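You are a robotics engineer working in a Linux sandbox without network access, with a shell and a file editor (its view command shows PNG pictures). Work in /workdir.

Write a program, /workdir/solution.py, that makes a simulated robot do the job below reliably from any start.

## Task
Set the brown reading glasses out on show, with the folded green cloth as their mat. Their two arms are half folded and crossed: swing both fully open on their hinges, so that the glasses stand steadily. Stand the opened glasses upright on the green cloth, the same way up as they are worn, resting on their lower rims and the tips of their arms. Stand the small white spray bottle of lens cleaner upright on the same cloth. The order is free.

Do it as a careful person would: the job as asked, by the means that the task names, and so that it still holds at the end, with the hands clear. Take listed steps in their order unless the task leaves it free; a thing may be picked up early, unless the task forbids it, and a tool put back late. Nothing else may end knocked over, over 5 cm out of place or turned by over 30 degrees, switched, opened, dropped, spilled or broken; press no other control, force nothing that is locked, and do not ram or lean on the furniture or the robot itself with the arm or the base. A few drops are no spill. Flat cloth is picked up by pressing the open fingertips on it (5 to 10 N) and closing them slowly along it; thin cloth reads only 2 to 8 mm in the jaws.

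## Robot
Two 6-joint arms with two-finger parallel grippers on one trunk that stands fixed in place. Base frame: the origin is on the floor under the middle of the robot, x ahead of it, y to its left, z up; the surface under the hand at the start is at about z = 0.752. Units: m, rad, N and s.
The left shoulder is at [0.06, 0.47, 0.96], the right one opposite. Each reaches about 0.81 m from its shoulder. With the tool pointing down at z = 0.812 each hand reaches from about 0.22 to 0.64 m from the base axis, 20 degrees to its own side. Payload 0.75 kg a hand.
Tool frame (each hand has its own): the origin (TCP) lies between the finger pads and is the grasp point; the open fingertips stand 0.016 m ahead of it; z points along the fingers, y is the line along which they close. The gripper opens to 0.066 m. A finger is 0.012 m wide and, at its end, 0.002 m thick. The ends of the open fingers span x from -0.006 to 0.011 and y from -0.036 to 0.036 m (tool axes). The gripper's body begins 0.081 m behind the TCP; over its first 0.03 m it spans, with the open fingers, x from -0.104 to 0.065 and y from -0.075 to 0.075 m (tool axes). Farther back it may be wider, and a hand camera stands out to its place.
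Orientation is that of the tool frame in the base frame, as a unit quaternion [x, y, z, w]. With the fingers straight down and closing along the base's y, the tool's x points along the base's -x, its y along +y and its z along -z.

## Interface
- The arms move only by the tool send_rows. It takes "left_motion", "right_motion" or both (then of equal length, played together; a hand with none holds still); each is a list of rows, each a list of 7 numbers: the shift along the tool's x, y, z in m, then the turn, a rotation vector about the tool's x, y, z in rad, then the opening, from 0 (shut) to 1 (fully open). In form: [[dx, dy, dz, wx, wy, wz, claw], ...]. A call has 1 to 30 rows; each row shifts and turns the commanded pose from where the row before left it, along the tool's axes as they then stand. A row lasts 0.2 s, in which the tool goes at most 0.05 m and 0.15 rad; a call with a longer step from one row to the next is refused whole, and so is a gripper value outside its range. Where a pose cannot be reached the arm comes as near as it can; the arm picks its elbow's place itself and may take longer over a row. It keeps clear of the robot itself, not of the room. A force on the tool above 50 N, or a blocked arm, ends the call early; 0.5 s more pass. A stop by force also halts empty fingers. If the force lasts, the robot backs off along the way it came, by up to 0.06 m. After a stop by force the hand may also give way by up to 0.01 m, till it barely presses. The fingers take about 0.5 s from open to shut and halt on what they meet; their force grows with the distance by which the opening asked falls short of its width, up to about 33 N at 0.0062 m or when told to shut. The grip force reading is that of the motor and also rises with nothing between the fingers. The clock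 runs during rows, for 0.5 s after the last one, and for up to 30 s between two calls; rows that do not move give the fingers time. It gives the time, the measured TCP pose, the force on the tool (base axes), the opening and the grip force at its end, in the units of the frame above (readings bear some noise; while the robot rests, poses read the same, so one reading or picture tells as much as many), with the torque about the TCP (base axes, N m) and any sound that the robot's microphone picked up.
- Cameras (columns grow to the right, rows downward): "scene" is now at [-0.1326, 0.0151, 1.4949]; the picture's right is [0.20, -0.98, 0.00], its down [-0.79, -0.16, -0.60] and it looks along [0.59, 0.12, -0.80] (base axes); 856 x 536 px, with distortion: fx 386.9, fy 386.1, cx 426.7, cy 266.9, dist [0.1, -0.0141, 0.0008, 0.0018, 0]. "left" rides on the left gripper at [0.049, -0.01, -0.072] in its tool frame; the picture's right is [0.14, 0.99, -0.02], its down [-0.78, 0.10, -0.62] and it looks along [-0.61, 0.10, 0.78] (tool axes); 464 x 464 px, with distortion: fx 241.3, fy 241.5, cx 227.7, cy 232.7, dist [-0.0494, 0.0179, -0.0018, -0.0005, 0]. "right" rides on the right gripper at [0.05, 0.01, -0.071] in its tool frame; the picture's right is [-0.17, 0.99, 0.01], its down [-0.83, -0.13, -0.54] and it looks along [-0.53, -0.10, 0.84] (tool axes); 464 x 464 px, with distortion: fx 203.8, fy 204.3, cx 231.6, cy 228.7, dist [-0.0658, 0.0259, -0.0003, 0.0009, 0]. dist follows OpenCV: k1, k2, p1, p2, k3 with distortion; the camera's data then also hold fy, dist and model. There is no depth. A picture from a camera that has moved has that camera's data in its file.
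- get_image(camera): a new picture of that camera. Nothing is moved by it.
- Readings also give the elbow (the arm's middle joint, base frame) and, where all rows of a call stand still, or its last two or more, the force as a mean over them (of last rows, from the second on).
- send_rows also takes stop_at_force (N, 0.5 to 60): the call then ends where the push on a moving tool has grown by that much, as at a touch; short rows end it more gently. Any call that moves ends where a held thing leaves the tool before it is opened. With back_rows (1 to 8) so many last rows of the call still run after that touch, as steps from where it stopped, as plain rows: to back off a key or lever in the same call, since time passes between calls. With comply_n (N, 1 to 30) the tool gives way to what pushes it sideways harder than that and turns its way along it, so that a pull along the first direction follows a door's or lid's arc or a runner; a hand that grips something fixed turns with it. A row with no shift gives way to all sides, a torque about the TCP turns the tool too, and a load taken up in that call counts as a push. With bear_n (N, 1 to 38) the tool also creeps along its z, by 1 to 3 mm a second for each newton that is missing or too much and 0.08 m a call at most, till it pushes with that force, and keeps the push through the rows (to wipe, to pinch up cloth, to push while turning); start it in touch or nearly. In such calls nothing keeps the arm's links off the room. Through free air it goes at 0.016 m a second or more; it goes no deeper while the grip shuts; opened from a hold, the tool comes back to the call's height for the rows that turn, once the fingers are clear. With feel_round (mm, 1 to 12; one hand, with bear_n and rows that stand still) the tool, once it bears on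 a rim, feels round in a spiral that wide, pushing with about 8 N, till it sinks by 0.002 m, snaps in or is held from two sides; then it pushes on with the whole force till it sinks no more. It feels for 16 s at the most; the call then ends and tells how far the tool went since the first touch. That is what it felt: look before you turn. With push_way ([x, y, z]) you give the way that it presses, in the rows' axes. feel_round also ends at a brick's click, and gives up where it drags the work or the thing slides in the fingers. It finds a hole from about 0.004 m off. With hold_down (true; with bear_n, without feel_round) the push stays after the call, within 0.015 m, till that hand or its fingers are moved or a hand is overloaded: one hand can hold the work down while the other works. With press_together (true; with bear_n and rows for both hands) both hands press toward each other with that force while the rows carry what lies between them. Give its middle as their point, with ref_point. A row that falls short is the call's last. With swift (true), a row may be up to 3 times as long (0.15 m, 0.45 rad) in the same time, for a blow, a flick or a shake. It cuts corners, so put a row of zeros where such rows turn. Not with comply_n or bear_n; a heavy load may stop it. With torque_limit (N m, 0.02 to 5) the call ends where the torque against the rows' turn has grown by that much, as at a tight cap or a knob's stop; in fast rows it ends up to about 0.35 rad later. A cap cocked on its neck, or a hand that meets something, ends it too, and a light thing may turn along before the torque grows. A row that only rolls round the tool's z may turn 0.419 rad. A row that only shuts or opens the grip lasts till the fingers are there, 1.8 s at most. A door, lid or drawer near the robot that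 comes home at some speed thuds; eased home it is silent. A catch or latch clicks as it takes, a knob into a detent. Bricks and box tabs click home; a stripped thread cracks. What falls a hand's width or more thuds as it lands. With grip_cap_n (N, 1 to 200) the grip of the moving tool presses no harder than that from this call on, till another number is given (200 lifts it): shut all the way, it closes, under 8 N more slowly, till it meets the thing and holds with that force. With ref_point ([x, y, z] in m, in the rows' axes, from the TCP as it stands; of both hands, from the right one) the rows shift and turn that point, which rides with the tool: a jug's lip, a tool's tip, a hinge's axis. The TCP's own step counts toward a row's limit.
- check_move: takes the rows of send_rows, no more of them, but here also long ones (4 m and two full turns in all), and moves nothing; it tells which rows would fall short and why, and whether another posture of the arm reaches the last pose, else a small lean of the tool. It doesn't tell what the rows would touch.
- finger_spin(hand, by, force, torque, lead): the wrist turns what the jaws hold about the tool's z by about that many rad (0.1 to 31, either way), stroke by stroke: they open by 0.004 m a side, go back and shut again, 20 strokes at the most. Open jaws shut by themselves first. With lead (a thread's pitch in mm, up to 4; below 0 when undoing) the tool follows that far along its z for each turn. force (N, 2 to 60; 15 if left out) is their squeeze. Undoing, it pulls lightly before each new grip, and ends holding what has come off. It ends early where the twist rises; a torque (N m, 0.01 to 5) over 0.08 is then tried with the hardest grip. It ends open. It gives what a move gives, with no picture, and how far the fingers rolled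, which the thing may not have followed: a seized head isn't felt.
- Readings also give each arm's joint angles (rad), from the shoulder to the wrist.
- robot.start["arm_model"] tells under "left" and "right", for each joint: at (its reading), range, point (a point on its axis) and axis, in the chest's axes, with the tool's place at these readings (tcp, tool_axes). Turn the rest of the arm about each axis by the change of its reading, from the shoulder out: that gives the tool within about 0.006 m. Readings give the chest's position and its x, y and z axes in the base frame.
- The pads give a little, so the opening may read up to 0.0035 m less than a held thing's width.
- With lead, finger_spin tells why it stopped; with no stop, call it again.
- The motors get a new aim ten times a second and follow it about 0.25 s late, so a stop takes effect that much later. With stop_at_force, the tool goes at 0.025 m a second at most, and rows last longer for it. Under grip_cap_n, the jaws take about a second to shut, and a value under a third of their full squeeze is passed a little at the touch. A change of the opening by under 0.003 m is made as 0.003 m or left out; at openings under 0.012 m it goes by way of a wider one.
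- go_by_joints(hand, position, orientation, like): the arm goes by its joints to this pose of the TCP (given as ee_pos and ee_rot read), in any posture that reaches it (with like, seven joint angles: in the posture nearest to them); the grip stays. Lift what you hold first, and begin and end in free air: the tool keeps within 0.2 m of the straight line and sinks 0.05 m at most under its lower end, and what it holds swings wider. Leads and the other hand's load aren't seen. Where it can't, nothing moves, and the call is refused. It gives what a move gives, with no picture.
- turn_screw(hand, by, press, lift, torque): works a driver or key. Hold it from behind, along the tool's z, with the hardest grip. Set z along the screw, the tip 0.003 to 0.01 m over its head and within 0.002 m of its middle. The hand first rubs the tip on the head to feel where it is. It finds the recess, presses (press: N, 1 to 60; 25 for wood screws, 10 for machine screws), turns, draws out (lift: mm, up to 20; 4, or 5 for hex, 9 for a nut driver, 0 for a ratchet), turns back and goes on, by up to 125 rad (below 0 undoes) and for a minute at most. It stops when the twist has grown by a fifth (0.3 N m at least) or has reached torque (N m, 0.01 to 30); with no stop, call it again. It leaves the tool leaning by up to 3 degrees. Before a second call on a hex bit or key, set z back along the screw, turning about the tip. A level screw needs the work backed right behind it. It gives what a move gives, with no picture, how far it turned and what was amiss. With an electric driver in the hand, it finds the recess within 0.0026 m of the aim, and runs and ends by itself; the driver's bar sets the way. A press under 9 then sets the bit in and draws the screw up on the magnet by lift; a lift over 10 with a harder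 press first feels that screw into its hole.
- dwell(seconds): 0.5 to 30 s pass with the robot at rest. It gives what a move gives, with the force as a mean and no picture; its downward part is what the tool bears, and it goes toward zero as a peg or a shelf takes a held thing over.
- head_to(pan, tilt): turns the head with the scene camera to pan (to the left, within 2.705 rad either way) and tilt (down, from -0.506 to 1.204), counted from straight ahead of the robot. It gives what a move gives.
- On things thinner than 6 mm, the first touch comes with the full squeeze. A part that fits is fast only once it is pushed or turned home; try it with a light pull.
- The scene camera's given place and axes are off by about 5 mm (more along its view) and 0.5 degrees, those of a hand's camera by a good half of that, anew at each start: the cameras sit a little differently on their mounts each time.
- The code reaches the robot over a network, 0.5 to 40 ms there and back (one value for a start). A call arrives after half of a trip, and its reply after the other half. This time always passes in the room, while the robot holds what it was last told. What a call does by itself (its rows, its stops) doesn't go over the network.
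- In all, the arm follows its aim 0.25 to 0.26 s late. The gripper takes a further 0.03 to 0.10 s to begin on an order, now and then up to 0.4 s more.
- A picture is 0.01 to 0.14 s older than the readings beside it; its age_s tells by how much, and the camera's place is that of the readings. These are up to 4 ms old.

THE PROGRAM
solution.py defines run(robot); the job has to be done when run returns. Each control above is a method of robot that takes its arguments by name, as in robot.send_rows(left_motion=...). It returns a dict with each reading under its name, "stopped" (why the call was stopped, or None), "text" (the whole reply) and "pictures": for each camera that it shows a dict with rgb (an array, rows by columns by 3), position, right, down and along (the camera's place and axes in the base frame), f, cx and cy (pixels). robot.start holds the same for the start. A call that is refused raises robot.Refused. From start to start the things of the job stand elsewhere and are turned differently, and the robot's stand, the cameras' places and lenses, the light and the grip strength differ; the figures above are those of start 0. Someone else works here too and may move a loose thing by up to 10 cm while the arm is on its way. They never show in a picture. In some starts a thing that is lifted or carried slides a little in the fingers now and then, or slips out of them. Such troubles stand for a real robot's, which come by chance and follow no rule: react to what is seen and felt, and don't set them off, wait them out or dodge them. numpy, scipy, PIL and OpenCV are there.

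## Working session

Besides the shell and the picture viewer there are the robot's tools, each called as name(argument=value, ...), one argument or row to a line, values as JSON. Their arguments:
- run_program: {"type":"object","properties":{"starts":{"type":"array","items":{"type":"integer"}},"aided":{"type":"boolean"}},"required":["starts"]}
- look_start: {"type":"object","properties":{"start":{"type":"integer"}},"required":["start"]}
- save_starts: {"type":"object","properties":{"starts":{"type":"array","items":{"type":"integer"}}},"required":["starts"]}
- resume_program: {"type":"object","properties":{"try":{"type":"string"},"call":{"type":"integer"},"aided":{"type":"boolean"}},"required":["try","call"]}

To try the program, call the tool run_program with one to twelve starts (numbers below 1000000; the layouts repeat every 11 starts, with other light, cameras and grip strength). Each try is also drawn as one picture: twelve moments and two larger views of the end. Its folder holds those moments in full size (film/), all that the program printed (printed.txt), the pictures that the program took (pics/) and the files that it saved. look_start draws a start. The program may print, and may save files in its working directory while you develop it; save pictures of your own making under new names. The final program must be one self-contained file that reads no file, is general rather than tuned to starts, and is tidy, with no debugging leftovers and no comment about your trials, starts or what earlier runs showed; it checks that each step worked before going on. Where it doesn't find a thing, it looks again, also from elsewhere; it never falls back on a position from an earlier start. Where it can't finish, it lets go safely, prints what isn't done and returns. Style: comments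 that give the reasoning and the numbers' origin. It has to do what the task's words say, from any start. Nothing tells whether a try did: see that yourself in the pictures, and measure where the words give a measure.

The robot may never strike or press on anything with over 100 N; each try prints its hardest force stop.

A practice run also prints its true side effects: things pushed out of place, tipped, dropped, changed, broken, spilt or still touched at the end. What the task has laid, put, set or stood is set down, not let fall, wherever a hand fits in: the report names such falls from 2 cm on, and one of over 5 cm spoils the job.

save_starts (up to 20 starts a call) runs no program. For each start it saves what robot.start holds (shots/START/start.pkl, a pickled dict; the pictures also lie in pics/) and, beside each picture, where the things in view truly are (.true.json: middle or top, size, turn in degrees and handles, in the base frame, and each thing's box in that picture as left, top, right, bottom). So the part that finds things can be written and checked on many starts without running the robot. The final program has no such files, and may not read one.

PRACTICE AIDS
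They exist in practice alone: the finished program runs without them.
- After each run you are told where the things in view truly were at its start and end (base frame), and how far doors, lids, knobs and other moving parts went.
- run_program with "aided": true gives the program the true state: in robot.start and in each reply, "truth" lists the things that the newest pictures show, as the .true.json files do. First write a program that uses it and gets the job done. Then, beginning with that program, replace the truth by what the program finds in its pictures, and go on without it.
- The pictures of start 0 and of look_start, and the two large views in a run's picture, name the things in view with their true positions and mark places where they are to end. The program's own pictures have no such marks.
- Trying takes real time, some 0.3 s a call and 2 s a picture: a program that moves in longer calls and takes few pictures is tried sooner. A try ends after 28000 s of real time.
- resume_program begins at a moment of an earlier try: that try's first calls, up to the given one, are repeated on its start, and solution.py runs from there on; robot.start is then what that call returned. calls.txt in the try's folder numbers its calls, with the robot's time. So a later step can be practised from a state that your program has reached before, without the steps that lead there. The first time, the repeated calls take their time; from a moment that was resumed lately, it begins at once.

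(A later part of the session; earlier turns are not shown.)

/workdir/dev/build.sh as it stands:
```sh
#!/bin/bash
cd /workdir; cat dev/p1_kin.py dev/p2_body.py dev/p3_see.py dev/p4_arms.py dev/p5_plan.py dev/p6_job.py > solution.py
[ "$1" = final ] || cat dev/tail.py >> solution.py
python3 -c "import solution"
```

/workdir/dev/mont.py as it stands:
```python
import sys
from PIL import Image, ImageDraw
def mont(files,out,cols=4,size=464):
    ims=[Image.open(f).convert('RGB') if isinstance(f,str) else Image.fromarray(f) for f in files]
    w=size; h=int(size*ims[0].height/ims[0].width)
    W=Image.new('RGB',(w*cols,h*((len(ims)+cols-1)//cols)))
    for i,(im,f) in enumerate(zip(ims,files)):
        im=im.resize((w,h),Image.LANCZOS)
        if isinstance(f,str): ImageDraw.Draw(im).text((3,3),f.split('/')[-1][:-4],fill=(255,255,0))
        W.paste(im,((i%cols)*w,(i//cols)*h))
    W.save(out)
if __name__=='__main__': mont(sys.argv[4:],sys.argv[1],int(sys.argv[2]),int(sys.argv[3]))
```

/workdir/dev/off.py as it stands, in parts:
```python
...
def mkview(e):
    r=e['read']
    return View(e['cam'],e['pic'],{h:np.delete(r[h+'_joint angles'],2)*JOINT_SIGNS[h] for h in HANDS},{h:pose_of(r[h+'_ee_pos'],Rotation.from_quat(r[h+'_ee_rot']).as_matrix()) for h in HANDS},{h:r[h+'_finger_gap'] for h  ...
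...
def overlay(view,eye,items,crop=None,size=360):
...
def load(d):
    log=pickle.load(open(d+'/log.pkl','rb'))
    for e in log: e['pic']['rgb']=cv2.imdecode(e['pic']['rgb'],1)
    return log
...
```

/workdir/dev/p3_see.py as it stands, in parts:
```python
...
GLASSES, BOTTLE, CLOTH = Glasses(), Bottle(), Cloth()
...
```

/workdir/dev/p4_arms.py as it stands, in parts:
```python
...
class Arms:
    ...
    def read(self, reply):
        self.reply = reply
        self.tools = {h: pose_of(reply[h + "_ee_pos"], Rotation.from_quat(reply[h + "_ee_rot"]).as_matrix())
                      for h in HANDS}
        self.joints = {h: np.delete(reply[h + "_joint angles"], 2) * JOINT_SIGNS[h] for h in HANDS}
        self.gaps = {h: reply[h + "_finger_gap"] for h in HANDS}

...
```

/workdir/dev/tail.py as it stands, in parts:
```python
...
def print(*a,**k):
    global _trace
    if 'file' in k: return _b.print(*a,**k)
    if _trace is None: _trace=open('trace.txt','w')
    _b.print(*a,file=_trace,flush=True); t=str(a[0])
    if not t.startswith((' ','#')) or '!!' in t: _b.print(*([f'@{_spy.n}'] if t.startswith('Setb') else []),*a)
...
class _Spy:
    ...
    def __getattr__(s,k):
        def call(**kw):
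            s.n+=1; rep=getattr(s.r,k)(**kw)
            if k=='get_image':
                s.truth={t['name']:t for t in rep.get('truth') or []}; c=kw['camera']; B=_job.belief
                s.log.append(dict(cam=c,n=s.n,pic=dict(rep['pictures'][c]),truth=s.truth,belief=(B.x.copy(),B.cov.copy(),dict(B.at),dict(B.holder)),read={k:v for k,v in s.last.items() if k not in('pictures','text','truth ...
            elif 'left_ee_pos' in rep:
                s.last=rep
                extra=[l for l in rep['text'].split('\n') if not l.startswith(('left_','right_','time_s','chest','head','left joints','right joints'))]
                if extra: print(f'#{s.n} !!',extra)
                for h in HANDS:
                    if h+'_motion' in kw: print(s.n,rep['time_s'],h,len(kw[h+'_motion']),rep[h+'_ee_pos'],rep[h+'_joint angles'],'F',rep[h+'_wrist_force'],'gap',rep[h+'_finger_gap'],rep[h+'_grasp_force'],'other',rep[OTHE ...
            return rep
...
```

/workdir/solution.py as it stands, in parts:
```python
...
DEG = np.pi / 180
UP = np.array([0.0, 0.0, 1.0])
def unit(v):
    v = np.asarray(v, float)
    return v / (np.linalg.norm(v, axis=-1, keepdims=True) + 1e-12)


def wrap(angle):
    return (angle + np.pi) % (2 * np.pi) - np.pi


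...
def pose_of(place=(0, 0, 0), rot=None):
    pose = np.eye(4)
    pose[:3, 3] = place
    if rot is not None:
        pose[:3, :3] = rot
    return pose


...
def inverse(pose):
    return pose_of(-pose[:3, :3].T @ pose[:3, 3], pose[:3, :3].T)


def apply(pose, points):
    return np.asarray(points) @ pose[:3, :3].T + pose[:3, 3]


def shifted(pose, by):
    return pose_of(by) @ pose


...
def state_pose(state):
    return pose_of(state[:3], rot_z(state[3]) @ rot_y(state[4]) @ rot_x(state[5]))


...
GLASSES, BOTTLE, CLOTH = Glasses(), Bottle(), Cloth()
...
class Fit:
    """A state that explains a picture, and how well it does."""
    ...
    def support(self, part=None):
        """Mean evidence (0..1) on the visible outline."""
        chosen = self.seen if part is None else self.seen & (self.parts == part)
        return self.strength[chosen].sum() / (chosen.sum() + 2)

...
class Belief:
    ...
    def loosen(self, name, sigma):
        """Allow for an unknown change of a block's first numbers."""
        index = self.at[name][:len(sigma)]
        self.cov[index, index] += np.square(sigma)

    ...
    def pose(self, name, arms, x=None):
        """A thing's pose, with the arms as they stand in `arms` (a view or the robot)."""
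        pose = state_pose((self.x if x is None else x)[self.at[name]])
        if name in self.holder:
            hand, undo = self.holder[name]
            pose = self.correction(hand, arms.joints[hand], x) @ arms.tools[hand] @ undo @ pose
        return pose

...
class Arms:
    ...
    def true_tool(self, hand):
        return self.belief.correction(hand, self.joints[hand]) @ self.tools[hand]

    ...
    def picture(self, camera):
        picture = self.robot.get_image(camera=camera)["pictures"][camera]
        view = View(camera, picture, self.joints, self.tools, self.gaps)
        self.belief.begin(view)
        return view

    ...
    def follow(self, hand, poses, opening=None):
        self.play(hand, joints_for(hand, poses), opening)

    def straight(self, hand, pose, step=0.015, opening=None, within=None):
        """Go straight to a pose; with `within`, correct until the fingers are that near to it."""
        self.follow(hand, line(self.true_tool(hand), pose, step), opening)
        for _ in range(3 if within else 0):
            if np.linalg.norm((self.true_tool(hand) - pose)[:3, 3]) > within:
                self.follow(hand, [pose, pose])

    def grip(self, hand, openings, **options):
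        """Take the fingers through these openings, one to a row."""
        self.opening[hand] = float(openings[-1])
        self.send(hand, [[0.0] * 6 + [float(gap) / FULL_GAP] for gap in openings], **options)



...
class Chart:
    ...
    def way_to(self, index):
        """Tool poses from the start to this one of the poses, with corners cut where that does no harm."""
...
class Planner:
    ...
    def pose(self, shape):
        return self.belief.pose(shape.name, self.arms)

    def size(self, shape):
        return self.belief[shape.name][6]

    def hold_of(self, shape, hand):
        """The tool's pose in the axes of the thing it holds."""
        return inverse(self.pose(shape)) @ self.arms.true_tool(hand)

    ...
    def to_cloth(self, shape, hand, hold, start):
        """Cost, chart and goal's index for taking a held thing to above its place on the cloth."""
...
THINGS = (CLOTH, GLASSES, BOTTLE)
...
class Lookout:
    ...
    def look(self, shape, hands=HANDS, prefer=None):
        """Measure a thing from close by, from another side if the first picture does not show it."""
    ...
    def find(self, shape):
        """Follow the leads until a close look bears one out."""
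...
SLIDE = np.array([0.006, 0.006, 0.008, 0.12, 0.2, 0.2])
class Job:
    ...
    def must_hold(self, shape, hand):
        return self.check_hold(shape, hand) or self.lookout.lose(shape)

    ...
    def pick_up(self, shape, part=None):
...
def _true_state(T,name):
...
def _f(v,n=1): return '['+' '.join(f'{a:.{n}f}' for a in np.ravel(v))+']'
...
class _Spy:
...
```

run_program(
  starts=[0,1,2,3,4,5],
  aided=true,
)

```text
start 0: the program ran to its end; ended at 172 s after 95 calls; force stops 0; side effects: none; picture: runs/009_start0/film.png
truly, at the start (base frame, m): reading glasses left temple middle [0.476, -0.09, 0.773], turned to 34.4 degrees (shut 84.0, open 0.0); reading glasses right temple middle [0.496, -0.111, 0.774], turned to 40.0 degrees (shut 88.0, open 0.0); reading glasses middle [0.54, -0.067, 0.774], turned 124.0 degrees; folded cleaning cloth middle [0.316, 0.161, 0.762]; spray bottle middle [0.553, 0.088, 0.795], turned -130.0 degrees; spray cap middle [0.553, 0.088, 0.852], turned -130.0 degrees; spray pump middle [0.553, 0.088, 0.803], turned -130.0 degrees; cleaner lid middle [0.487, -0.447, 0.846], turned to -0.0 degrees (shut 0.0, open 98.0); lens brush middle [0.556, -0.31, 0.76], turned -38.0 degrees; cleaner start button middle [0.421, -0.502, 0.836], slid to -0.0 (shut 0.0, open 0.002); ultrasonic cleaner middle [0.477, -0.446, 0.795], turned -95.0 degrees; thumb stick middle [0.669, -0.18, 0.806], turned to 0.0 degrees (shut 0.0, open 20.0)
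truly, at the end (base frame, m): reading glasses left temple middle [0.368, 0.131, 0.788], turned to 0.0 degrees (shut 84.0, open 0.0); reading glasses right temple middle [0.295, 0.223, 0.789], turned to 0.1 degrees (shut 88.0, open 0.0); reading glasses middle [0.269, 0.128, 0.79], turned -52.0 degrees; folded cleaning cloth middle [0.316, 0.161, 0.762]; spray bottle middle [0.318, 0.171, 0.809], turned -119.0 degrees; cleaner start button middle [0.421, -0.502, 0.836], slid to -0.0 (shut 0.0, open 0.002); cleaner lid middle [0.487, -0.447, 0.846], turned to -0.0 degrees (shut 0.0, open 98.0); spray button middle [0.318, 0.176, 0.868], slid to -0.0 (shut 0.0, open 0.004); spray cap middle [0.318, 0.176, 0.865], turned -119.0 degrees; spray pump middle [0.318, 0.172, 0.817], turned -119.0 degrees; keyboard middle [0.669, -0.489, 1.042], turned -99.0 degrees; ultrasonic cleaner middle [0.477, -0.446, 0.795], turned -95.0 degrees; refill cap middle [0.405, -0.66, 0.853], turned -105.0 degrees; refill bottle middle [0.405, -0.66, 0.806], turned -105.0 degrees; lens brush middle [0.556, -0.31, 0.76], turned -38.0 degrees; monitor power button middle [0.776, -0.368, 1.127], slid to -0.0 (shut 0.0, open 0.002)
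truly, parts that move: reading glasses left temple turns from 84 (shut) to 0 (open) degrees: 34.4 at the start, -0 to 34.4 on the way, 0 at the end; reading glasses right temple turns from 88 (shut) to 0 (open) degrees: 40 at the start, 0.1 to 40.3 on the way, 0.1 at the end; cleaner lid turns from 0 (shut) to 98 (open) degrees: -0 at the start, -0 to -0 on the way, -0 at the end; cleaner start button slides from 0 (shut) to 2 (open) mm: -0 at the start, -0 to -0 on the way, -0 at the end; thumb stick turns from 0 (shut) to 20 (open) degrees: 0 at the start, 0 to 0 on the way, 0 at the end; monitor power button slides from 0 (shut) to 2 (open) mm: -0 at the start, -0 to -0 on the way, -0 at the end; speaker power button slides from 0 (shut) to 1 (open) mm: -0 at the start, -0 to -0 on the way, -0 at the end; blue glasses case lid turns from 0 (shut) to 100 (open) degrees: 100 at the start, 100 to 100 on the way, 100 at the end
solution.py:138: RuntimeWarning: invalid value encountered in arccos
  fore = slope + np.arccos(np.minimum(1, (span ** 2 - excess) / (2 * FOREARM * span)))
#70 !! ['left hand out of reach, approached as far as the arm can: row 4 (row 4: joint 5 at its end (1 is at the shoulder); short by 0.009 m and 0.0 rad)']
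Done.
cpu 21 desk 0.7565 [-0.4 -0.5 0.8 0.2 -1.3 0.8] [0.4 -0.0 0.5 -1.5 0.3 -0.0]

start 1: the program ran to its end; ended at 343 s after 183 calls; force stops 0; side effects: spray tipped; picture: runs/009_start1/film.png
truly, at the start (base frame, m): reading glasses left temple middle [0.476, -0.118, 0.814], turned to 33.6 degrees (shut 84.0, open 0.0); reading glasses right temple middle [0.483, -0.151, 0.814], turned to 40.9 degrees (shut 88.0, open 0.0); reading glasses middle [0.554, -0.14, 0.816], turned 89.0 degrees; folded cleaning cloth middle [0.39, 0.196, 0.801]; spray bottle middle [0.594, 0.129, 0.836], turned -115.0 degrees; spray cap middle [0.594, 0.129, 0.895], turned -115.0 degrees; spray pump middle [0.594, 0.129, 0.844], turned -115.0 degrees; cleaner lid middle [0.609, -0.429, 0.889], turned to -0.0 degrees (shut 0.0, open 98.0); cleaner start button middle [0.546, -0.494, 0.879], slid to -0.0 (shut 0.0, open 0.002)
truly, at the end (base frame, m): reading glasses left temple middle [0.427, 0.221, 0.835], turned to -0.0 degrees (shut 84.0, open 0.0); reading glasses right temple middle [0.294, 0.19, 0.815], turned to 0.8 degrees (shut 88.0, open 0.0); reading glasses middle [0.381, 0.114, 0.829], turned 13.0 degrees; folded cleaning cloth middle [0.39, 0.196, 0.8]; spray bottle middle [0.346, 0.177, 0.826], turned -95.0 degrees; cleaner start button middle [0.546, -0.494, 0.879], slid to -0.0 (shut 0.0, open 0.002); cleaner lid middle [0.609, -0.429, 0.889], turned to -0.0 degrees (shut 0.0, open 98.0); spray pump middle [0.34, 0.172, 0.828], turned -95.0 degrees; spray cap middle [0.297, 0.144, 0.836], turned -95.0 degrees; spray button middle [0.295, 0.142, 0.836], slid to -0.0 (shut 0.0, open 0.004); ultrasonic cleaner middle [0.598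, -0.43, 0.835], turned -89.0 degrees
truly, parts that move: reading glasses left temple turns from 84 (shut) to 0 (open) degrees: 33.6 at the start, -0 to 33.6 on the way, -0 at the end; reading glasses right temple turns from 88 (shut) to 0 (open) degrees: 40.9 at the start, -0 to 40.9 on the way, 0.8 at the end; cleaner lid turns from 0 (shut) to 98 (open) degrees: -0 at the start, -0 to -0 on the way, -0 at the end; cleaner start button slides from 0 (shut) to 2 (open) mm: -0 at the start, -0 to -0 on the way, -0 at the end; blue glasses case lid turns from 0 (shut) to 100 (open) degrees: 100 at the start, 100 to 100 on the way, 100 at the end; thumb stick turns from 0 (shut) to 20 (open) degrees: 0 at the start, 0 to 0 on the way, 0 at the end; spray button slides from 0 (shut) to 4 (open) mm: -0 at the start, -0 to -0 on the way, -0 at the end; grey sunglasses right temple turns from 88 (shut) to 0 (open) degrees: 88.4 at the start, 88.4 to 88.4 on the way, 88.4 at the end
@101 Setback: the bottle: not where expected
@147 Setback: the glasses: not where expected
@177 Setback: the bottle: not where expected
@181 Setback: no hand reaches the bottle
@181 Setback: no hand reaches the bottle
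@181 Setback: no hand reaches the bottle
@181 Setback: no hand reaches the bottle
@181 Setback: no hand reaches the bottle
@181 Setback: no hand reaches the bottle
@181 Setback: no hand reaches the bottle
@181 Setback: no hand reaches the bottle
@181 Setback: no hand reaches the bottle
@181 Setback: no hand reaches the bottle
@181 Setback: no hand reaches the bottle
@181 Setback: no hand reaches the bottle
@181 Setback: no hand reaches the bottle
@181 Setback: no hand reaches the bottle
@181 Setback: no hand reaches the bottle
@181 Setback: no hand reaches the bottle
@181 Setback: no hand reaches the bottle
Not done: the bottle does not stand on the cloth
cpu 42 desk 0.788 [-0.4 0.5 0.2 1.6 -0.5 -0.8] [1.1 -0.2 0.6 -3.8 0.5 2.4]

start 2: the program ran to its end; ended at 869 s after 481 calls; force stops 1, the hardest at 50 N; side effects: none; picture: runs/009_start2/film.png
truly, at the start (base frame, m): reading glasses left temple middle [0.473, -0.133, 0.704], turned to 34.8 degrees (shut 84.0, open 0.0); reading glasses right temple middle [0.502, -0.129, 0.705], turned to 40.7 degrees (shut 88.0, open 0.0); reading glasses middle [0.494, -0.064, 0.705], turned 177.0 degrees; folded cleaning cloth middle [0.292, 0.019, 0.691]; spray bottle middle [0.53, 0.073, 0.722], turned -113.0 degrees; spray cap middle [0.53, 0.073, 0.774], turned -113.0 degrees; spray pump middle [0.53, 0.073, 0.729], turned -113.0 degrees; cleaner lid middle [0.498, -0.426, 0.768], turned to -0.0 degrees (shut 0.0, open 98.0); cleaner start button middle [0.438, -0.478, 0.76], slid to -0.0 (shut 0.0, open 0.001); ultrasonic cleaner middle [0.488, -0.425, 0.722], turned -93.0 degrees; keyboard middle [0.66, -0.498, 0.949], turned -91.0 degrees; lens brush middle [0.491, -0.211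, 0.689], turned 16.0 degrees; monitor power button middle [0.761, -0.342, 1.029], slid to -0.0 (shut 0.0, open 0.001); upper controller button middle [0.662, -0.243, 0.728], slid to -0.0 (shut 0.0, open 0.001); grey sunglasses middle [0.64, 0.146, 0.699], turned -102.0 degrees; lower controller button middle [0.659, -0.228, 0.727], slid to -0.0 (shut 0.0, open 0.001)
truly, at the end (base frame, m): reading glasses left temple middle [0.319, 0.075, 0.714], turned to 0.0 degrees (shut 84.0, open 0.0); reading glasses right temple middle [0.258, -0.032, 0.714], turned to 2.3 degrees (shut 88.0, open 0.0); reading glasses middle [0.361, -0.022, 0.704], turned 60.0 degrees; folded cleaning cloth middle [0.291, 0.016, 0.691]; spray bottle middle [0.53, 0.073, 0.722], turned -113.0 degrees; cleaner start button middle [0.438, -0.478, 0.76], slid to -0.0 (shut 0.0, open 0.001); keyboard middle [0.66, -0.498, 0.949], turned -91.0 degrees; cleaner lid middle [0.498, -0.426, 0.768], turned to -0.0 degrees (shut 0.0, open 98.0); refill cap middle [0.437, -0.639, 0.779], turned -49.0 degrees; ultrasonic cleaner middle [0.488, -0.425, 0.722], turned -93.0 degrees
truly, parts that move: reading glasses left temple turns from 84 (shut) to 0 (open) degrees: 34.8 at the start, -0 to 34.8 on the way, 0 at the end; reading glasses right temple turns from 88 (shut) to 0 (open) degrees: 40.7 at the start, -0 to 40.9 on the way, 2.3 at the end; cleaner lid turns from 0 (shut) to 98 (open) degrees: -0 at the start, -0 to -0 on the way, -0 at the end; cleaner start button slides from 0 (shut) to 1 (open) mm: -0 at the start, -0 to -0 on the way, -0 at the end; monitor power button slides from 0 (shut) to 1 (open) mm: -0 at the start, -0 to -0 on the way, -0 at the end; upper controller button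 slides from 0 (shut) to 1 (open) mm: -0 at the start, -0 to -0 on the way, -0 at the end; lower controller button slides from 0 (shut) to 1 (open) mm: -0 at the start, -0 to -0 on the way, -0 at the end; thumb stick turns from 0 (shut) to 20 (open) degrees: 0 at the start, 0 to 0 on the way, 0 at the end
 !! ['stops so far: 1, the hardest at 50 N']
@418 Setback: the glasses: not where expected
#419 !! ['stops so far: 1, the hardest at 50 N']
#420 !! ['stops so far: 1, the hardest at 50 N']
#421 !! ['stops so far: 1, the hardest at 50 N']
#423 !! ['stops so far: 1, the hardest at 50 N']
#425 !! ['stops so far: 1, the hardest at 50 N']
#426 !! ['stops so far: 1, the hardest at 50 N']
#428 !! ['stops so far: 1, the hardest at 50 N']
#430 !! ['stops so far: 1, the hardest at 50 N']
#431 !! ['stops so far: 1, the hardest at 50 N']
@432 Setback: the glasses: not where expected
#433 !! ['stops so far: 1, the hardest at 50 N']
#434 !! ['stops so far: 1, the hardest at 50 N']
#435 !! ['stops so far: 1, the hardest at 50 N']
#437 !! ['stops so far: 1, the hardest at 50 N']
#439 !! ['stops so far: 1, the hardest at 50 N']
#440 !! ['stops so far: 1, the hardest at 50 N']
#442 !! ['stops so far: 1, the hardest at 50 N']
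#444 !! ['stops so far: 1, the hardest at 50 N']
#445 !! ['stops so far: 1, the hardest at 50 N']
#446 !! ['stops so far: 1, the hardest at 50 N']
#447 !! ['stops so far: 1, the hardest at 50 N']
#448 !! ['stops so far: 1, the hardest at 50 N']
@449 Setback: the glasses: not where expected
#450 !! ['stops so far: 1, the hardest at 50 N']
#451 !! ['stops so far: 1, the hardest at 50 N']
#452 !! ['stops so far: 1, the hardest at 50 N']
#454 !! ['stops so far: 1, the hardest at 50 N']
#456 !! ['stops so far: 1, the hardest at 50 N']
#457 !! ['stops so far: 1, the hardest at 50 N']
#459 !! ['stops so far: 1, the hardest at 50 N']
#461 !! ['stops so far: 1, the hardest at 50 N']
#462 !! ['stops so far: 1, the hardest at 50 N']
#463 !! ['stops so far: 1, the hardest at 50 N']
@464 Setback: the glasses: not where expected
#465 !! ['stops so far: 1, the hardest at 50 N']
#466 !! ['stops so far: 1, the hardest at 50 N']
#467 !! ['stops so far: 1, the hardest at 50 N']
#469 !! ['stops so far: 1, the hardest at 50 N']
#471 !! ['stops so far: 1, the hardest at 50 N']
#472 !! ['stops so far: 1, the hardest at 50 N']
#474 !! ['stops so far: 1, the hardest at 50 N']
#476 !! ['stops so far: 1, the hardest at 50 N']
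#477 !! ['stops so far: 1, the hardest at 50 N']
#478 !! ['stops so far: 1, the hardest at 50 N']
@479 Setback: the glasses: not where expected
#480 !! ['stops so far: 1, the hardest at 50 N']
#481 !! ['stops so far: 1, the hardest at 50 N']
Not done: the glasses could not be found
cpu 83 desk 0.6861 [-0.6 1.7 -2.4 2.1 1.1 3.6] [-0.4 -0.6 0.6 -0.4 0.4 -2.4]

start 3: the program ran to its end; ended at 211 s after 115 calls; force stops 0; side effects: none; picture: runs/009_start3/film.png
truly, at the start (base frame, m): reading glasses left temple middle [0.502, -0.178, 0.766], turned to 35.8 degrees (shut 84.0, open 0.0); reading glasses right temple middle [0.502, -0.206, 0.767], turned to 41.8 degrees (shut 88.0, open 0.0); reading glasses middle [0.569, -0.207, 0.767], turned 80.0 degrees; folded cleaning cloth middle [0.296, 0.078, 0.753]; spray bottle middle [0.518, -0.028, 0.786], turned -103.0 degrees; spray cap middle [0.518, -0.028, 0.843], turned -103.0 degrees; spray pump middle [0.518, -0.028, 0.794], turned -103.0 degrees; cleaner lid middle [0.557, -0.569, 0.837], turned to -0.0 degrees (shut 0.0, open 98.0); lens brush middle [0.567, -0.378, 0.752], turned -56.0 degrees; ultrasonic cleaner middle [0.546, -0.569, 0.786], turned -87.0 degrees; cleaner start button middle [0.498, -0.632, 0.827], slid to -0.0 (shut 0.0, open 0.002); lower controller button middle [0.678, -0.316, 0.791], slid to -0.0 (shut 0.0, open 0.002); upper controller button middle [0.685, -0.331, 0.793], slid to -0.0 (shut 0.0, open 0.002); game controller middle [0.653, -0.296, 0.769], turned -122.0 degrees; thumb stick middle [0.697, -0.303, 0.797], turned to 0.0 degrees (shut 0.0, open 20.0); grey sunglasses middle [0.651, 0.061, 0.761], turned -97.0 degrees
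truly, at the end (base frame, m): reading glasses left temple middle [0.308, 0.159, 0.781], turned to -0.0 degrees (shut 84.0, open 0.0); reading glasses right temple middle [0.259, 0.039, 0.782], turned to 0.3 degrees (shut 88.0, open 0.0); reading glasses middle [0.365, 0.066, 0.783], turned 68.0 degrees; folded cleaning cloth middle [0.296, 0.078, 0.753]; spray bottle middle [0.311, 0.085, 0.8], turned -93.0 degrees; cleaner lid middle [0.557, -0.569, 0.837], turned to -0.0 degrees (shut 0.0, open 98.0); cleaner start button middle [0.498, -0.632, 0.827], slid to -0.0 (shut 0.0, open 0.002); spray button middle [0.317, 0.076, 0.858], slid to -0.0 (shut 0.0, open 0.004); spray cap middle [0.317, 0.076, 0.855], turned -93.0 degrees; ultrasonic cleaner middle [0.546, -0.569, 0.786], turned -87.0 degrees; spray pump middle [0.312, 0.084, 0.807], turned -93.0 degrees; lens brush middle [0.567, -0.378, 0.752], turned -56.0 degrees
truly, parts that move: reading glasses left temple turns from 84 (shut) to 0 (open) degrees: 35.8 at the start, -0 to 36.1 on the way, -0 at the end; reading glasses right temple turns from 88 (shut) to 0 (open) degrees: 41.8 at the start, -0 to 42.3 on the way, 0.3 at the end; cleaner lid turns from 0 (shut) to 98 (open) degrees: -0 at the start, -0 to -0 on the way, -0 at the end; cleaner start button slides from 0 (shut) to 2 (open) mm: -0 at the start, -0 to -0 on the way, -0 at the end; lower controller button slides from 0 (shut) to 2 (open) mm: -0 at the start, -0 to -0 on the way, -0 at the end; upper controller button slides from 0 (shut) to 2 (open) mm: -0 at the start, -0 to -0 on the way, -0 at the end; thumb stick turns from 0 (shut) to 20 (open) degrees: 0 at the start, 0 to 0 on the way, 0 at the end; blue glasses case lid turns from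 0 (shut) to 100 (open) degrees: 100 at the start, 100 to 100 on the way, 100 at the end
Done.
cpu 25 desk 0.7477 [-0.8 0.4 -0.4 3.8 1.9 0.7] [-1.2 -0.6 0.7 4.4 -0.5 -0.4]

start 4: the program ran to its end; ended at 198 s after 100 calls; force stops 0; side effects: none; picture: runs/009_start4/film.png
truly, at the start (base frame, m): reading glasses left temple middle [0.576, -0.081, 0.811], turned to 34.7 degrees (shut 84.0, open 0.0); reading glasses right temple middle [0.603, -0.07, 0.811], turned to 40.7 degrees (shut 88.0, open 0.0); reading glasses middle [0.577, -0.009, 0.812], turned -166.0 degrees; folded cleaning cloth middle [0.348, 0.046, 0.798]; spray bottle middle [0.627, 0.13, 0.834], turned -114.0 degrees; spray cap middle [0.627, 0.13, 0.894], turned -114.0 degrees; spray pump middle [0.627, 0.13, 0.842], turned -114.0 degrees
truly, at the end (base frame, m): reading glasses left temple middle [0.411, 0.021, 0.827], turned to 0.0 degrees (shut 84.0, open 0.0); reading glasses right temple middle [0.318, 0.107, 0.828], turned to 0.0 degrees (shut 88.0, open 0.0); reading glasses middle [0.306, 0.001, 0.826], turned -43.0 degrees; folded cleaning cloth middle [0.348, 0.046, 0.798]; spray bottle middle [0.34, 0.045, 0.848], turned -107.0 degrees; cleaner start button middle [0.559, -0.503, 0.878], slid to -0.0 (shut 0.0, open 0.002); cleaner lid middle [0.626, -0.441, 0.887], turned to -0.0 degrees (shut 0.0, open 98.0); ultrasonic cleaner middle [0.614, -0.44, 0.834], turned -91.0 degrees; spray button middle [0.33, 0.045, 0.91], slid to -0.0 (shut 0.0, open 0.004); spray cap middle [0.33, 0.045, 0.907], turned -107.0 degrees; spray pump middle [0.339, 0.045, 0.856], turned -107.0 degrees; refill cap middle [0.54, -0.719, 0.895], turned -80.0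 degrees
truly, parts that move: reading glasses left temple turns from 84 (shut) to 0 (open) degrees: 34.7 at the start, -0 to 34.7 on the way, 0 at the end; reading glasses right temple turns from 88 (shut) to 0 (open) degrees: 40.7 at the start, -0 to 40.8 on the way, 0 at the end; cleaner start button slides from 0 (shut) to 2 (open) mm: -0 at the start, -0 to -0 on the way, -0 at the end; cleaner lid turns from 0 (shut) to 98 (open) degrees: -0 at the start, -0 to -0 on the way, -0 at the end; thumb stick turns from 0 (shut) to 20 (open) degrees: 0 at the start, 0 to 0 on the way, 0 at the end; grey sunglasses left temple turns from 84 (shut) to 0 (open) degrees: 83.5 at the start, 83.5 to 83.5 on the way, 83.5 at the end; blue glasses case lid turns from 0 (shut) to 100 (open) degrees: 100 at the start, 100 to 100 on the way, 100 at the end; lower controller button slides from 0 (shut) to 2 (open) mm: -0 at the start, -0 to -0 on the way, -0 at the end
Done.
cpu 21 desk 0.7916 [2.8 -0.1 -0.3 -6.9 2.0 -0.8] [1.0 0.3 -0.5 -3.3 1.0 -1.6]

start 5: the program ran to its end; ended at 1101 s after 542 calls; force stops 0; side effects: none; picture: runs/009_start5/film.png
truly, at the start (base frame, m): reading glasses left temple middle [0.5, 0.02, 0.777], turned to 34.8 degrees (shut 84.0, open 0.0); reading glasses right temple middle [0.507, -0.009, 0.777], turned to 40.8 degrees (shut 88.0, open 0.0); reading glasses middle [0.572, 0.006, 0.778], turned 94.0 degrees; folded cleaning cloth middle [0.348, 0.244, 0.764]; spray bottle middle [0.594, 0.134, 0.797], turned -110.0 degrees; spray cap middle [0.594, 0.134, 0.854], turned -110.0 degrees; spray pump middle [0.594, 0.134, 0.805], turned -110.0 degrees; lens brush middle [0.604, -0.222, 0.762], turned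 -12.0 degrees; cleaner lid middle [0.555, -0.38, 0.847], turned to -0.0 degrees (shut 0.0, open 98.0); grey sunglasses middle [0.722, 0.235, 0.772], turned -103.0 degrees; blue glasses case middle [0.716, 0.237, 0.766], turned -102.0 degrees; cleaner start button middle [0.489, -0.435, 0.838], slid to -0.0 (shut 0.0, open 0.002); ultrasonic cleaner middle [0.544, -0.379, 0.797], turned -94.0 degrees; blue glasses case lid middle [0.767, 0.226, 0.803], turned to 100.0 degrees (shut 0.0, open 100.0)
truly, at the end (base frame, m): reading glasses left temple middle [0.246, 0.027, 0.776], turned to 0.0 degrees (shut 84.0, open 0.0); reading glasses right temple middle [0.339, -0.062, 0.776], turned to 0.6 degrees (shut 88.0, open 0.0); reading glasses middle [0.353, 0.046, 0.776], turned 136.0 degrees; folded cleaning cloth middle [0.348, 0.244, 0.764]; spray bottle middle [0.594, 0.134, 0.797], turned -110.0 degrees; cleaner start button middle [0.489, -0.435, 0.838], slid to -0.0 (shut 0.0, open 0.002); cleaner lid middle [0.555, -0.38, 0.847], turned to -0.0 degrees (shut 0.0, open 98.0); refill cap middle [0.507, -0.589, 0.85], turned -58.0 degrees; ultrasonic cleaner middle [0.544, -0.379, 0.797], turned -94.0 degrees; refill bottle middle [0.507, -0.589, 0.805], turned -58.0 degrees; keyboard middle [0.728, -0.462, 1.044], turned -92.0 degrees
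truly, parts that move: reading glasses left temple turns from 84 (shut) to 0 (open) degrees: 34.8 at the start, -0 to 34.8 on the way, 0 at the end; reading glasses right temple turns from 88 (shut) to 0 (open) degrees: 40.8 at the start, -0 to 40.8 on the way, 0.6 at the end; cleaner lid turns from 0 (shut) to 98 (open) degrees: -0 at the start, -0 to -0 on the way, -0 at the end; cleaner start button slides from 0 (shut) to 2 (open) mm: -0 at the start, -0 to -0 on the way, -0 at the end; blue glasses case lid turns from 0 (shut) to 100 (open) degrees: 100 at the start, 100 to 100 on the way, 100 at the end; thumb stick turns from 0 (shut) to 20 (open) degrees: 0 at the start, 0 to 0 on the way, 0 at the end; spray button slides from 0 (shut) to 4 (open) mm: -0 at the start, -0 to -0 on the way, -0 at the end; grey sunglasses right temple turns from 88 (shut) to 0 (open) degrees: 88.5 at the start, 88.5 to 88.5 on the way, 88.5 at the end
@24 Setback: the glasses: not where expected
@88 Setback: the glasses: not where expected
@118 Setback: the glasses: not where expected
@136 Setback: the glasses: not where expected
@198 Setback: the glasses: not where expected
@209 Setback: the glasses: not where expected
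@284 Setback: the glasses: not where expected
@298 Setback: the glasses: not where expected
@312 Setback: the glasses: not where expected
@326 Setback: the glasses: not where expected
@340 Setback: the glasses: not where expected
@354 Setback: the glasses: not where expected
@368 Setback: the glasses: not where expected
@382 Setback: the glasses: not where expected
@399 Setback: the glasses: not where expected
@416 Setback: the glasses: not where expected
@430 Setback: the glasses: not where expected
@447 Setback: the glasses: not where expected
@461 Setback: the glasses: not where expected
@481 Setback: the glasses: not where expected
@504 Setback: the glasses: not where expected
@521 Setback: the glasses: not where expected
@538 Setback: the glasses: not where expected
Not done: the glasses could not be found
cpu 121 desk 0.757 [0.8 0.6 -1.2 0.3 2.1 -2.3] [-1.2 -0.7 0.6 3.4 -1.6 4.3]
```

```bash
cd /workdir && sed -i "s/'left joints','right joints'))\]/'left joints','right joints','stops so far'))]/" dev/tail.py && grep -v 'cloth left\|cloth right\|  push' runs/009_start1/trace.txt | sed -n '/pick_up bottle/,$p' | sed 's/ gaps.*//' | cut -c1-140 | head -24; for s in 0 3 4; do tail -12 runs/009_start$s/trace.txt | grep -A1 ':bottle' | tail -2| cut -c1-140; done; python3 - <<'EOF'
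exec(open('dev/off.py').read())
e=load('runs/009_start3')[-1]; print(e['n'],e['truth']['folded cleaning cloth']); print(e['truth']['spray bottle'])
EOF
```

```text
#88 t=168 pick_up bottle
   grasp left z [-0.84 -0.22 -0.50] x [0.48 0.13 -0.87]
   #90 l:bottle sup 0.77 seen 1.00 sur 0.6 L1.00 [0.71 0.75 0.77]
      ok [591 130 786 -165 -0 1 107] err [-3.2 1.1 -6.0 0.0 -0.0 0.7 1.9]
   #92 l:bottle sup 0.69 seen 1.00 sur 0.9 L0.92 [0.63 0.84 0.38]
      ok [592 130 786 -167 -0 1 107] err [-2.3 1.3 -6.2 0.0 -0.0 0.7 1.9]
   #95 l:bottle sup 0.70 seen 1.00 sur 1.3 L0.56 [0.71 0.69 0.54]
      ok [592 131 786 -168 -0 1 107] err [-2.5 1.6 -5.7 0.0 -0.2 0.7 1.8]
   #98 l:bottle sup 0.76 seen 0.73 sur 0.3 L0.46 [0.75 0.70 0.71]
      ok [588 135 797 -165 -1 -1 107] err [-2.6 2.9 -4.9 0.0 -1.0 -2.7 1.8]
#98 t=184 stand_on_cloth bottle left
   #101 l:bottle sup 0.66 seen 0.73 sur 0.4 L0.30 [0.59 0.60 0.67]
   #101 l:bottle sup 0.66 seen 0.73 sur 0.2 L0.30 [0.58 0.60 0.67]
Setback: the bottle: not where expected
#101 t=196 free_hands
   #102 l:bottle sup 0.66 seen 0.73 sur 0.2 L0.29 [0.60 0.60 0.67]
   #102 l:bottle sup 0.66 seen 0.73 sur 0.3 L0.29 [0.60 0.60 0.68]
#102 t=196 let_go bottle left
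#105 t=202 find bottle
   #107 search bottle left ['0.74/0.81@[0.40 0.21]', '0.72/0.81@[0.39 0.20]', '0.72/0.64@[0.40 0.21]']
      ok [396 208 801 -147 -1 1 107] err [-2.9 1.5 -4.8 0.0 -1.2 0.4 2.1]
   #109 l:bottle sup 0.76 seen 1.00 sur 0.8 L0.97 [0.67 0.76 0.77]
      ok [396 207 801 -152 -1 2 107] err [-2.7 1.2 -4.9 0.0 -0.5 0.8 2.1]
   #111 l:glasses sup 0.70 seen 0.98 sur 1.8 L1.00 [0.67 0.59 0.77]
   #94 l:bottle sup 0.77 seen 1.00 sur 2.2 L0.94 [0.70 0.77 0.74] gaps [65.7 65.7]
      ok [317 170 769 -149 -1 4 101] err [-0.9 -0.9 3.3 0.0 -1.2 -1.3 0.9]
   #114 l:bottle sup 0.81 seen 0.95 sur 3.7 L1.00 [0.79 0.77 0.75] gaps [66.0 66.0]
      ok [303 93 762 -174 -5 -3 102] err [-7.6 7.5 6.9 0.0 -4.7 -14.2 2.2]
   #99 l:bottle sup 0.77 seen 1.00 sur 2.2 L1.00 [0.76 0.76 0.66] gaps [65.9 65.6]
      ok [345 43 804 -164 7 2 108] err [5.1 -1.9 3.1 0.0 7.1 -7.8 2.3]
114 {'name': 'folded cleaning cloth', 'centre': [0.296, 0.078, 0.753], 'corners': [[0.405, 0.107, 0.757], [0.256, 0.182, 0.756], [0.187, 0.05, 0.755], [0.337, -0.026, 0.757]], 'top_z': 0.763}
{'name': 'spray bottle', 'centre': [0.311, 0.085, 0.8], 'size': [0.032, 0.032, 0.083], 'yaw': -93.0, 'tilt': 11, 'foot_top_z': [0.755, 0.845]}
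```

```bash
cd /workdir && cat > dev/tr.py <<'EOF'
# usage: tr.py rundir thing from to : truth over time
exec(open('dev/off.py').read())
key={'b':'spray bottle','g':'reading glasses','c':'folded cleaning cloth'}[sys.argv[2]]; last=None
for e in pickle.load(open(sys.argv[1]+'/log.pkl','rb')):
    t=e['truth'].get(key)
    if t and int(sys.argv[3])<=e['n']<=int(sys.argv[4]):
        o=[t.get(k) for k in ('centre','yaw','tilt','foot_top_z','top_z') if k in t]
        if o!=last: print(e['n'],e['read']['time_s'],*o)
        last=o
EOF
for s in 0 3 4; do echo $s; python3 dev/tr.py runs/009_start$s b 80 300; done; echo 1;  python3 dev/tr.py runs/009_start1 b 100 300; grep -n 'pick_up\|put_down\|set_aside\|let_go' runs/009_start1/trace.txt | tail -12 | tr '\n' ';'; python3 - <<'EOF'
exec(open('dev/off.py').read())
ims=[]
for d,ns in (('009_start3',(6,112,114)),('009_start4',(6,97,99))):
    for e in load('runs/'+d):
        if e['n'] in ns:
            v=mkview(e); f=[f for f in e['fits'] if f[0]=='cloth'][-1]; ims.append(overlay(v,f[2],[(CLOTH,f[1],(255,255,0))],size=500))
mont(ims,'v/a.png',3,500)
EOF
```

```text
0
80 143.7 [0.553, 0.088, 0.795] -130.0 0 [0.754, 0.837]
83 148.2 [0.553, 0.09, 0.813] -132.0 0 [0.771, 0.854]
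85 153.3 [0.322, 0.167, 0.839] -118.0 2 [0.797, 0.881]
92 163.2 [0.318, 0.171, 0.809] -119.0 5 [0.766, 0.852]
3
88 158.2 [0.518, -0.028, 0.786] -103.0 0 [0.745, 0.828]
98 177.5 [0.515, -0.032, 0.795] -104.0 1 [0.753, 0.837]
100 182.1 [0.306, 0.083, 0.859] -97.0 9 [0.815, 0.904]
109 194.2 [0.311, 0.085, 0.8] -93.0 11 [0.755, 0.845]
4
80 165.5 [0.627, 0.13, 0.834] -114.0 0 [0.79, 0.878]
89 175.2 [0.626, 0.132, 0.856] -114.0 1 [0.812, 0.901]
91 180.3 [0.349, 0.048, 0.88] -108.0 3 [0.835, 0.926]
97 190.2 [0.34, 0.045, 0.848] -107.0 10 [0.801, 0.895]
1
101 195.6 [0.396, 0.203, 0.875] -142.0 2 [0.83, 0.919]
102 195.6 [0.396, 0.204, 0.875] -142.0 2 [0.83, 0.919]
107 205.2 [0.399, 0.206, 0.851] -142.0 1 [0.806, 0.895]
122 232.5 [0.395, 0.208, 0.873] -142.0 3 [0.828, 0.918]
125 241.1 [0.365, -0.029, 0.869] -122.0 3 [0.825, 0.914]
133 251.9 [0.362, -0.032, 0.834] -122.0 0 [0.791, 0.878]
165 302.5 [0.36, -0.031, 0.852] -122.0 0 [0.808, 0.896]
168 311.1 [0.364, 0.192, 0.876] -131.0 29 [0.827, 0.924]
175 322.6 [0.346, 0.177, 0.826] -95.0 81 [0.8, 0.853]
231:#181 t=332 pick_up bottle;234:#181 t=332 pick_up bottle;237:#181 t=332 pick_up bottle;240:#181 t=332 pick_up bottle;243:#181 t=332 pick_up bottle;246:#181 t=332 pick_up bottle;249:#181 t=332 pick_up bottle;252:#181 t=332 pick_up bottle;255:#181 t=332 pick_up bottle;258:#181 t=332 pick_up bottle;261:#181 t=332 pick_up bottle;264:#181 t=332 pick_up bottle;
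```

View /workdir/v/a.png

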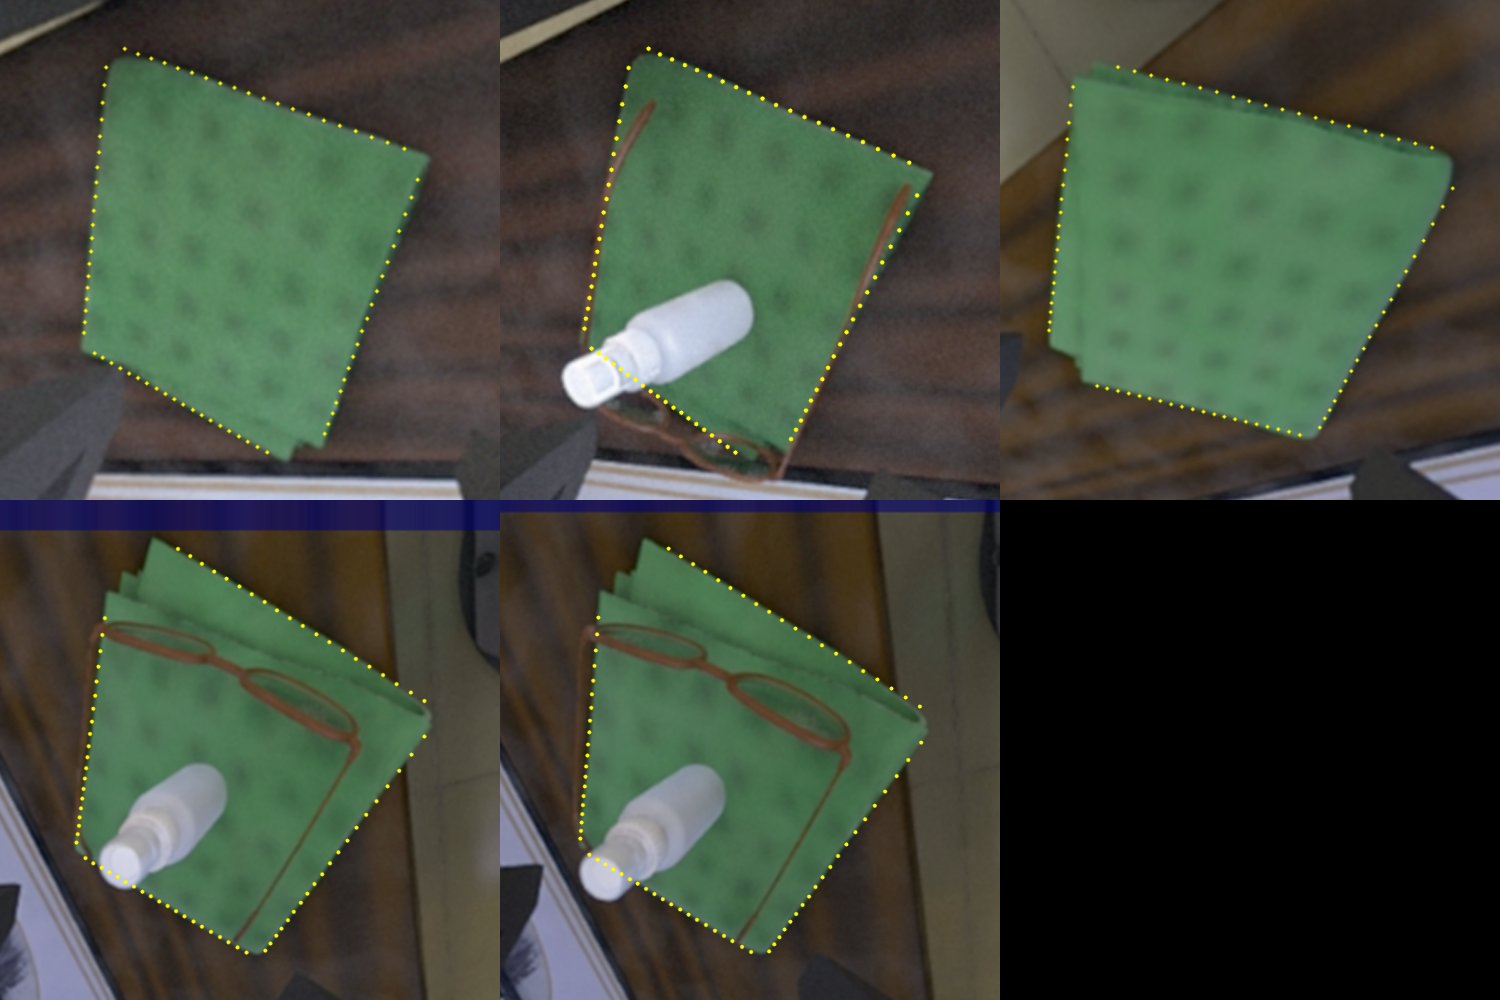

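```bash
cd /workdir && dev/build.sh && cat >> solution.py <<'EOF'

def run(robot):
    global _spy,_job
    _spy=_Spy(robot); J=_job=Job(_spy); A=J.arms; P=J.planner; L=J.lookout; B=J.belief
    Fit.is_plain=lambda s,share: s.support()>.38
    out=open('exp.txt','w')
    try:
        for s in THINGS: L.find(s)
        L.look(CLOTH,['left']); L.look(CLOTH,['right'])
        hand=J.pick_up(BOTTLE)
        c,chart,i=P.to_cloth(BOTTLE,hand,P.hold_of(BOTTLE,hand),P.pose(BOTTLE)); A.follow(hand,chart.way_to(i)); R=chart.poses[i][:3,:3]
        pts=[(x,y*(1-2*(k%2))) for k,x in enumerate((0,15,30,-15,-30)) for y in (-30,-15,0,15,30)]+[(0,0),(15,15),(-15,-15)]
        for x,y in pts:
            J.must_hold(BOTTLE,hand)
            goal=pose_of(apply(P.pose(CLOTH),np.array([x,y,13.5])/1e3*P.size(CLOTH)),R); hold=P.hold_of(BOTTLE,hand)
            A.straight(hand, shifted(goal, UP * 0.012) @ hold, 0.008, within=0.0015)
            A.straight(hand, goal @ hold, 0.004)
            A.grip(hand,[.034,.038,.045,.055,.066,.066,.066,.066,.066,.066,.066,.066]); A.picture(hand)
            T=_spy.truth; b=T['spray bottle']; u=unit(np.array(T['spray cap']['centre'])-b['centre']); ct=_true_state(T,'cloth')
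            if np.cos(ct[3]-B['cloth'][3])<0: ct[3]+=np.pi
            C=inverse(state_pose(ct)); foot=apply(C,np.array(b['centre'])-u*max(b['size'])/2)/ct[6]
            print(x,y,'foot',_f(foot*1e3,0),'tilt',b['tilt'],_f((C[:3,:3]@u)[:2]/DEG,0),'dyaw',round(wrap(ct[3]-B['cloth'][3])/DEG),file=out,flush=True)
            if b['tilt']>30: break
            A.grip(hand,[.055,.045,.038,0,0,0,0]); A.straight(hand,shifted(A.true_tool(hand),UP*.025),.01); B.loosen('bottle',SLIDE/2)
    except Exception: print(_tb.format_exc()[-500:])
    for e in _spy.log: e['pic']['rgb']=cv2.imencode('.png',e['pic']['rgb'])[1]
    _pk.dump(_spy.log,open('log.pkl','wb'))
EOF
```

```text
(no output)
```

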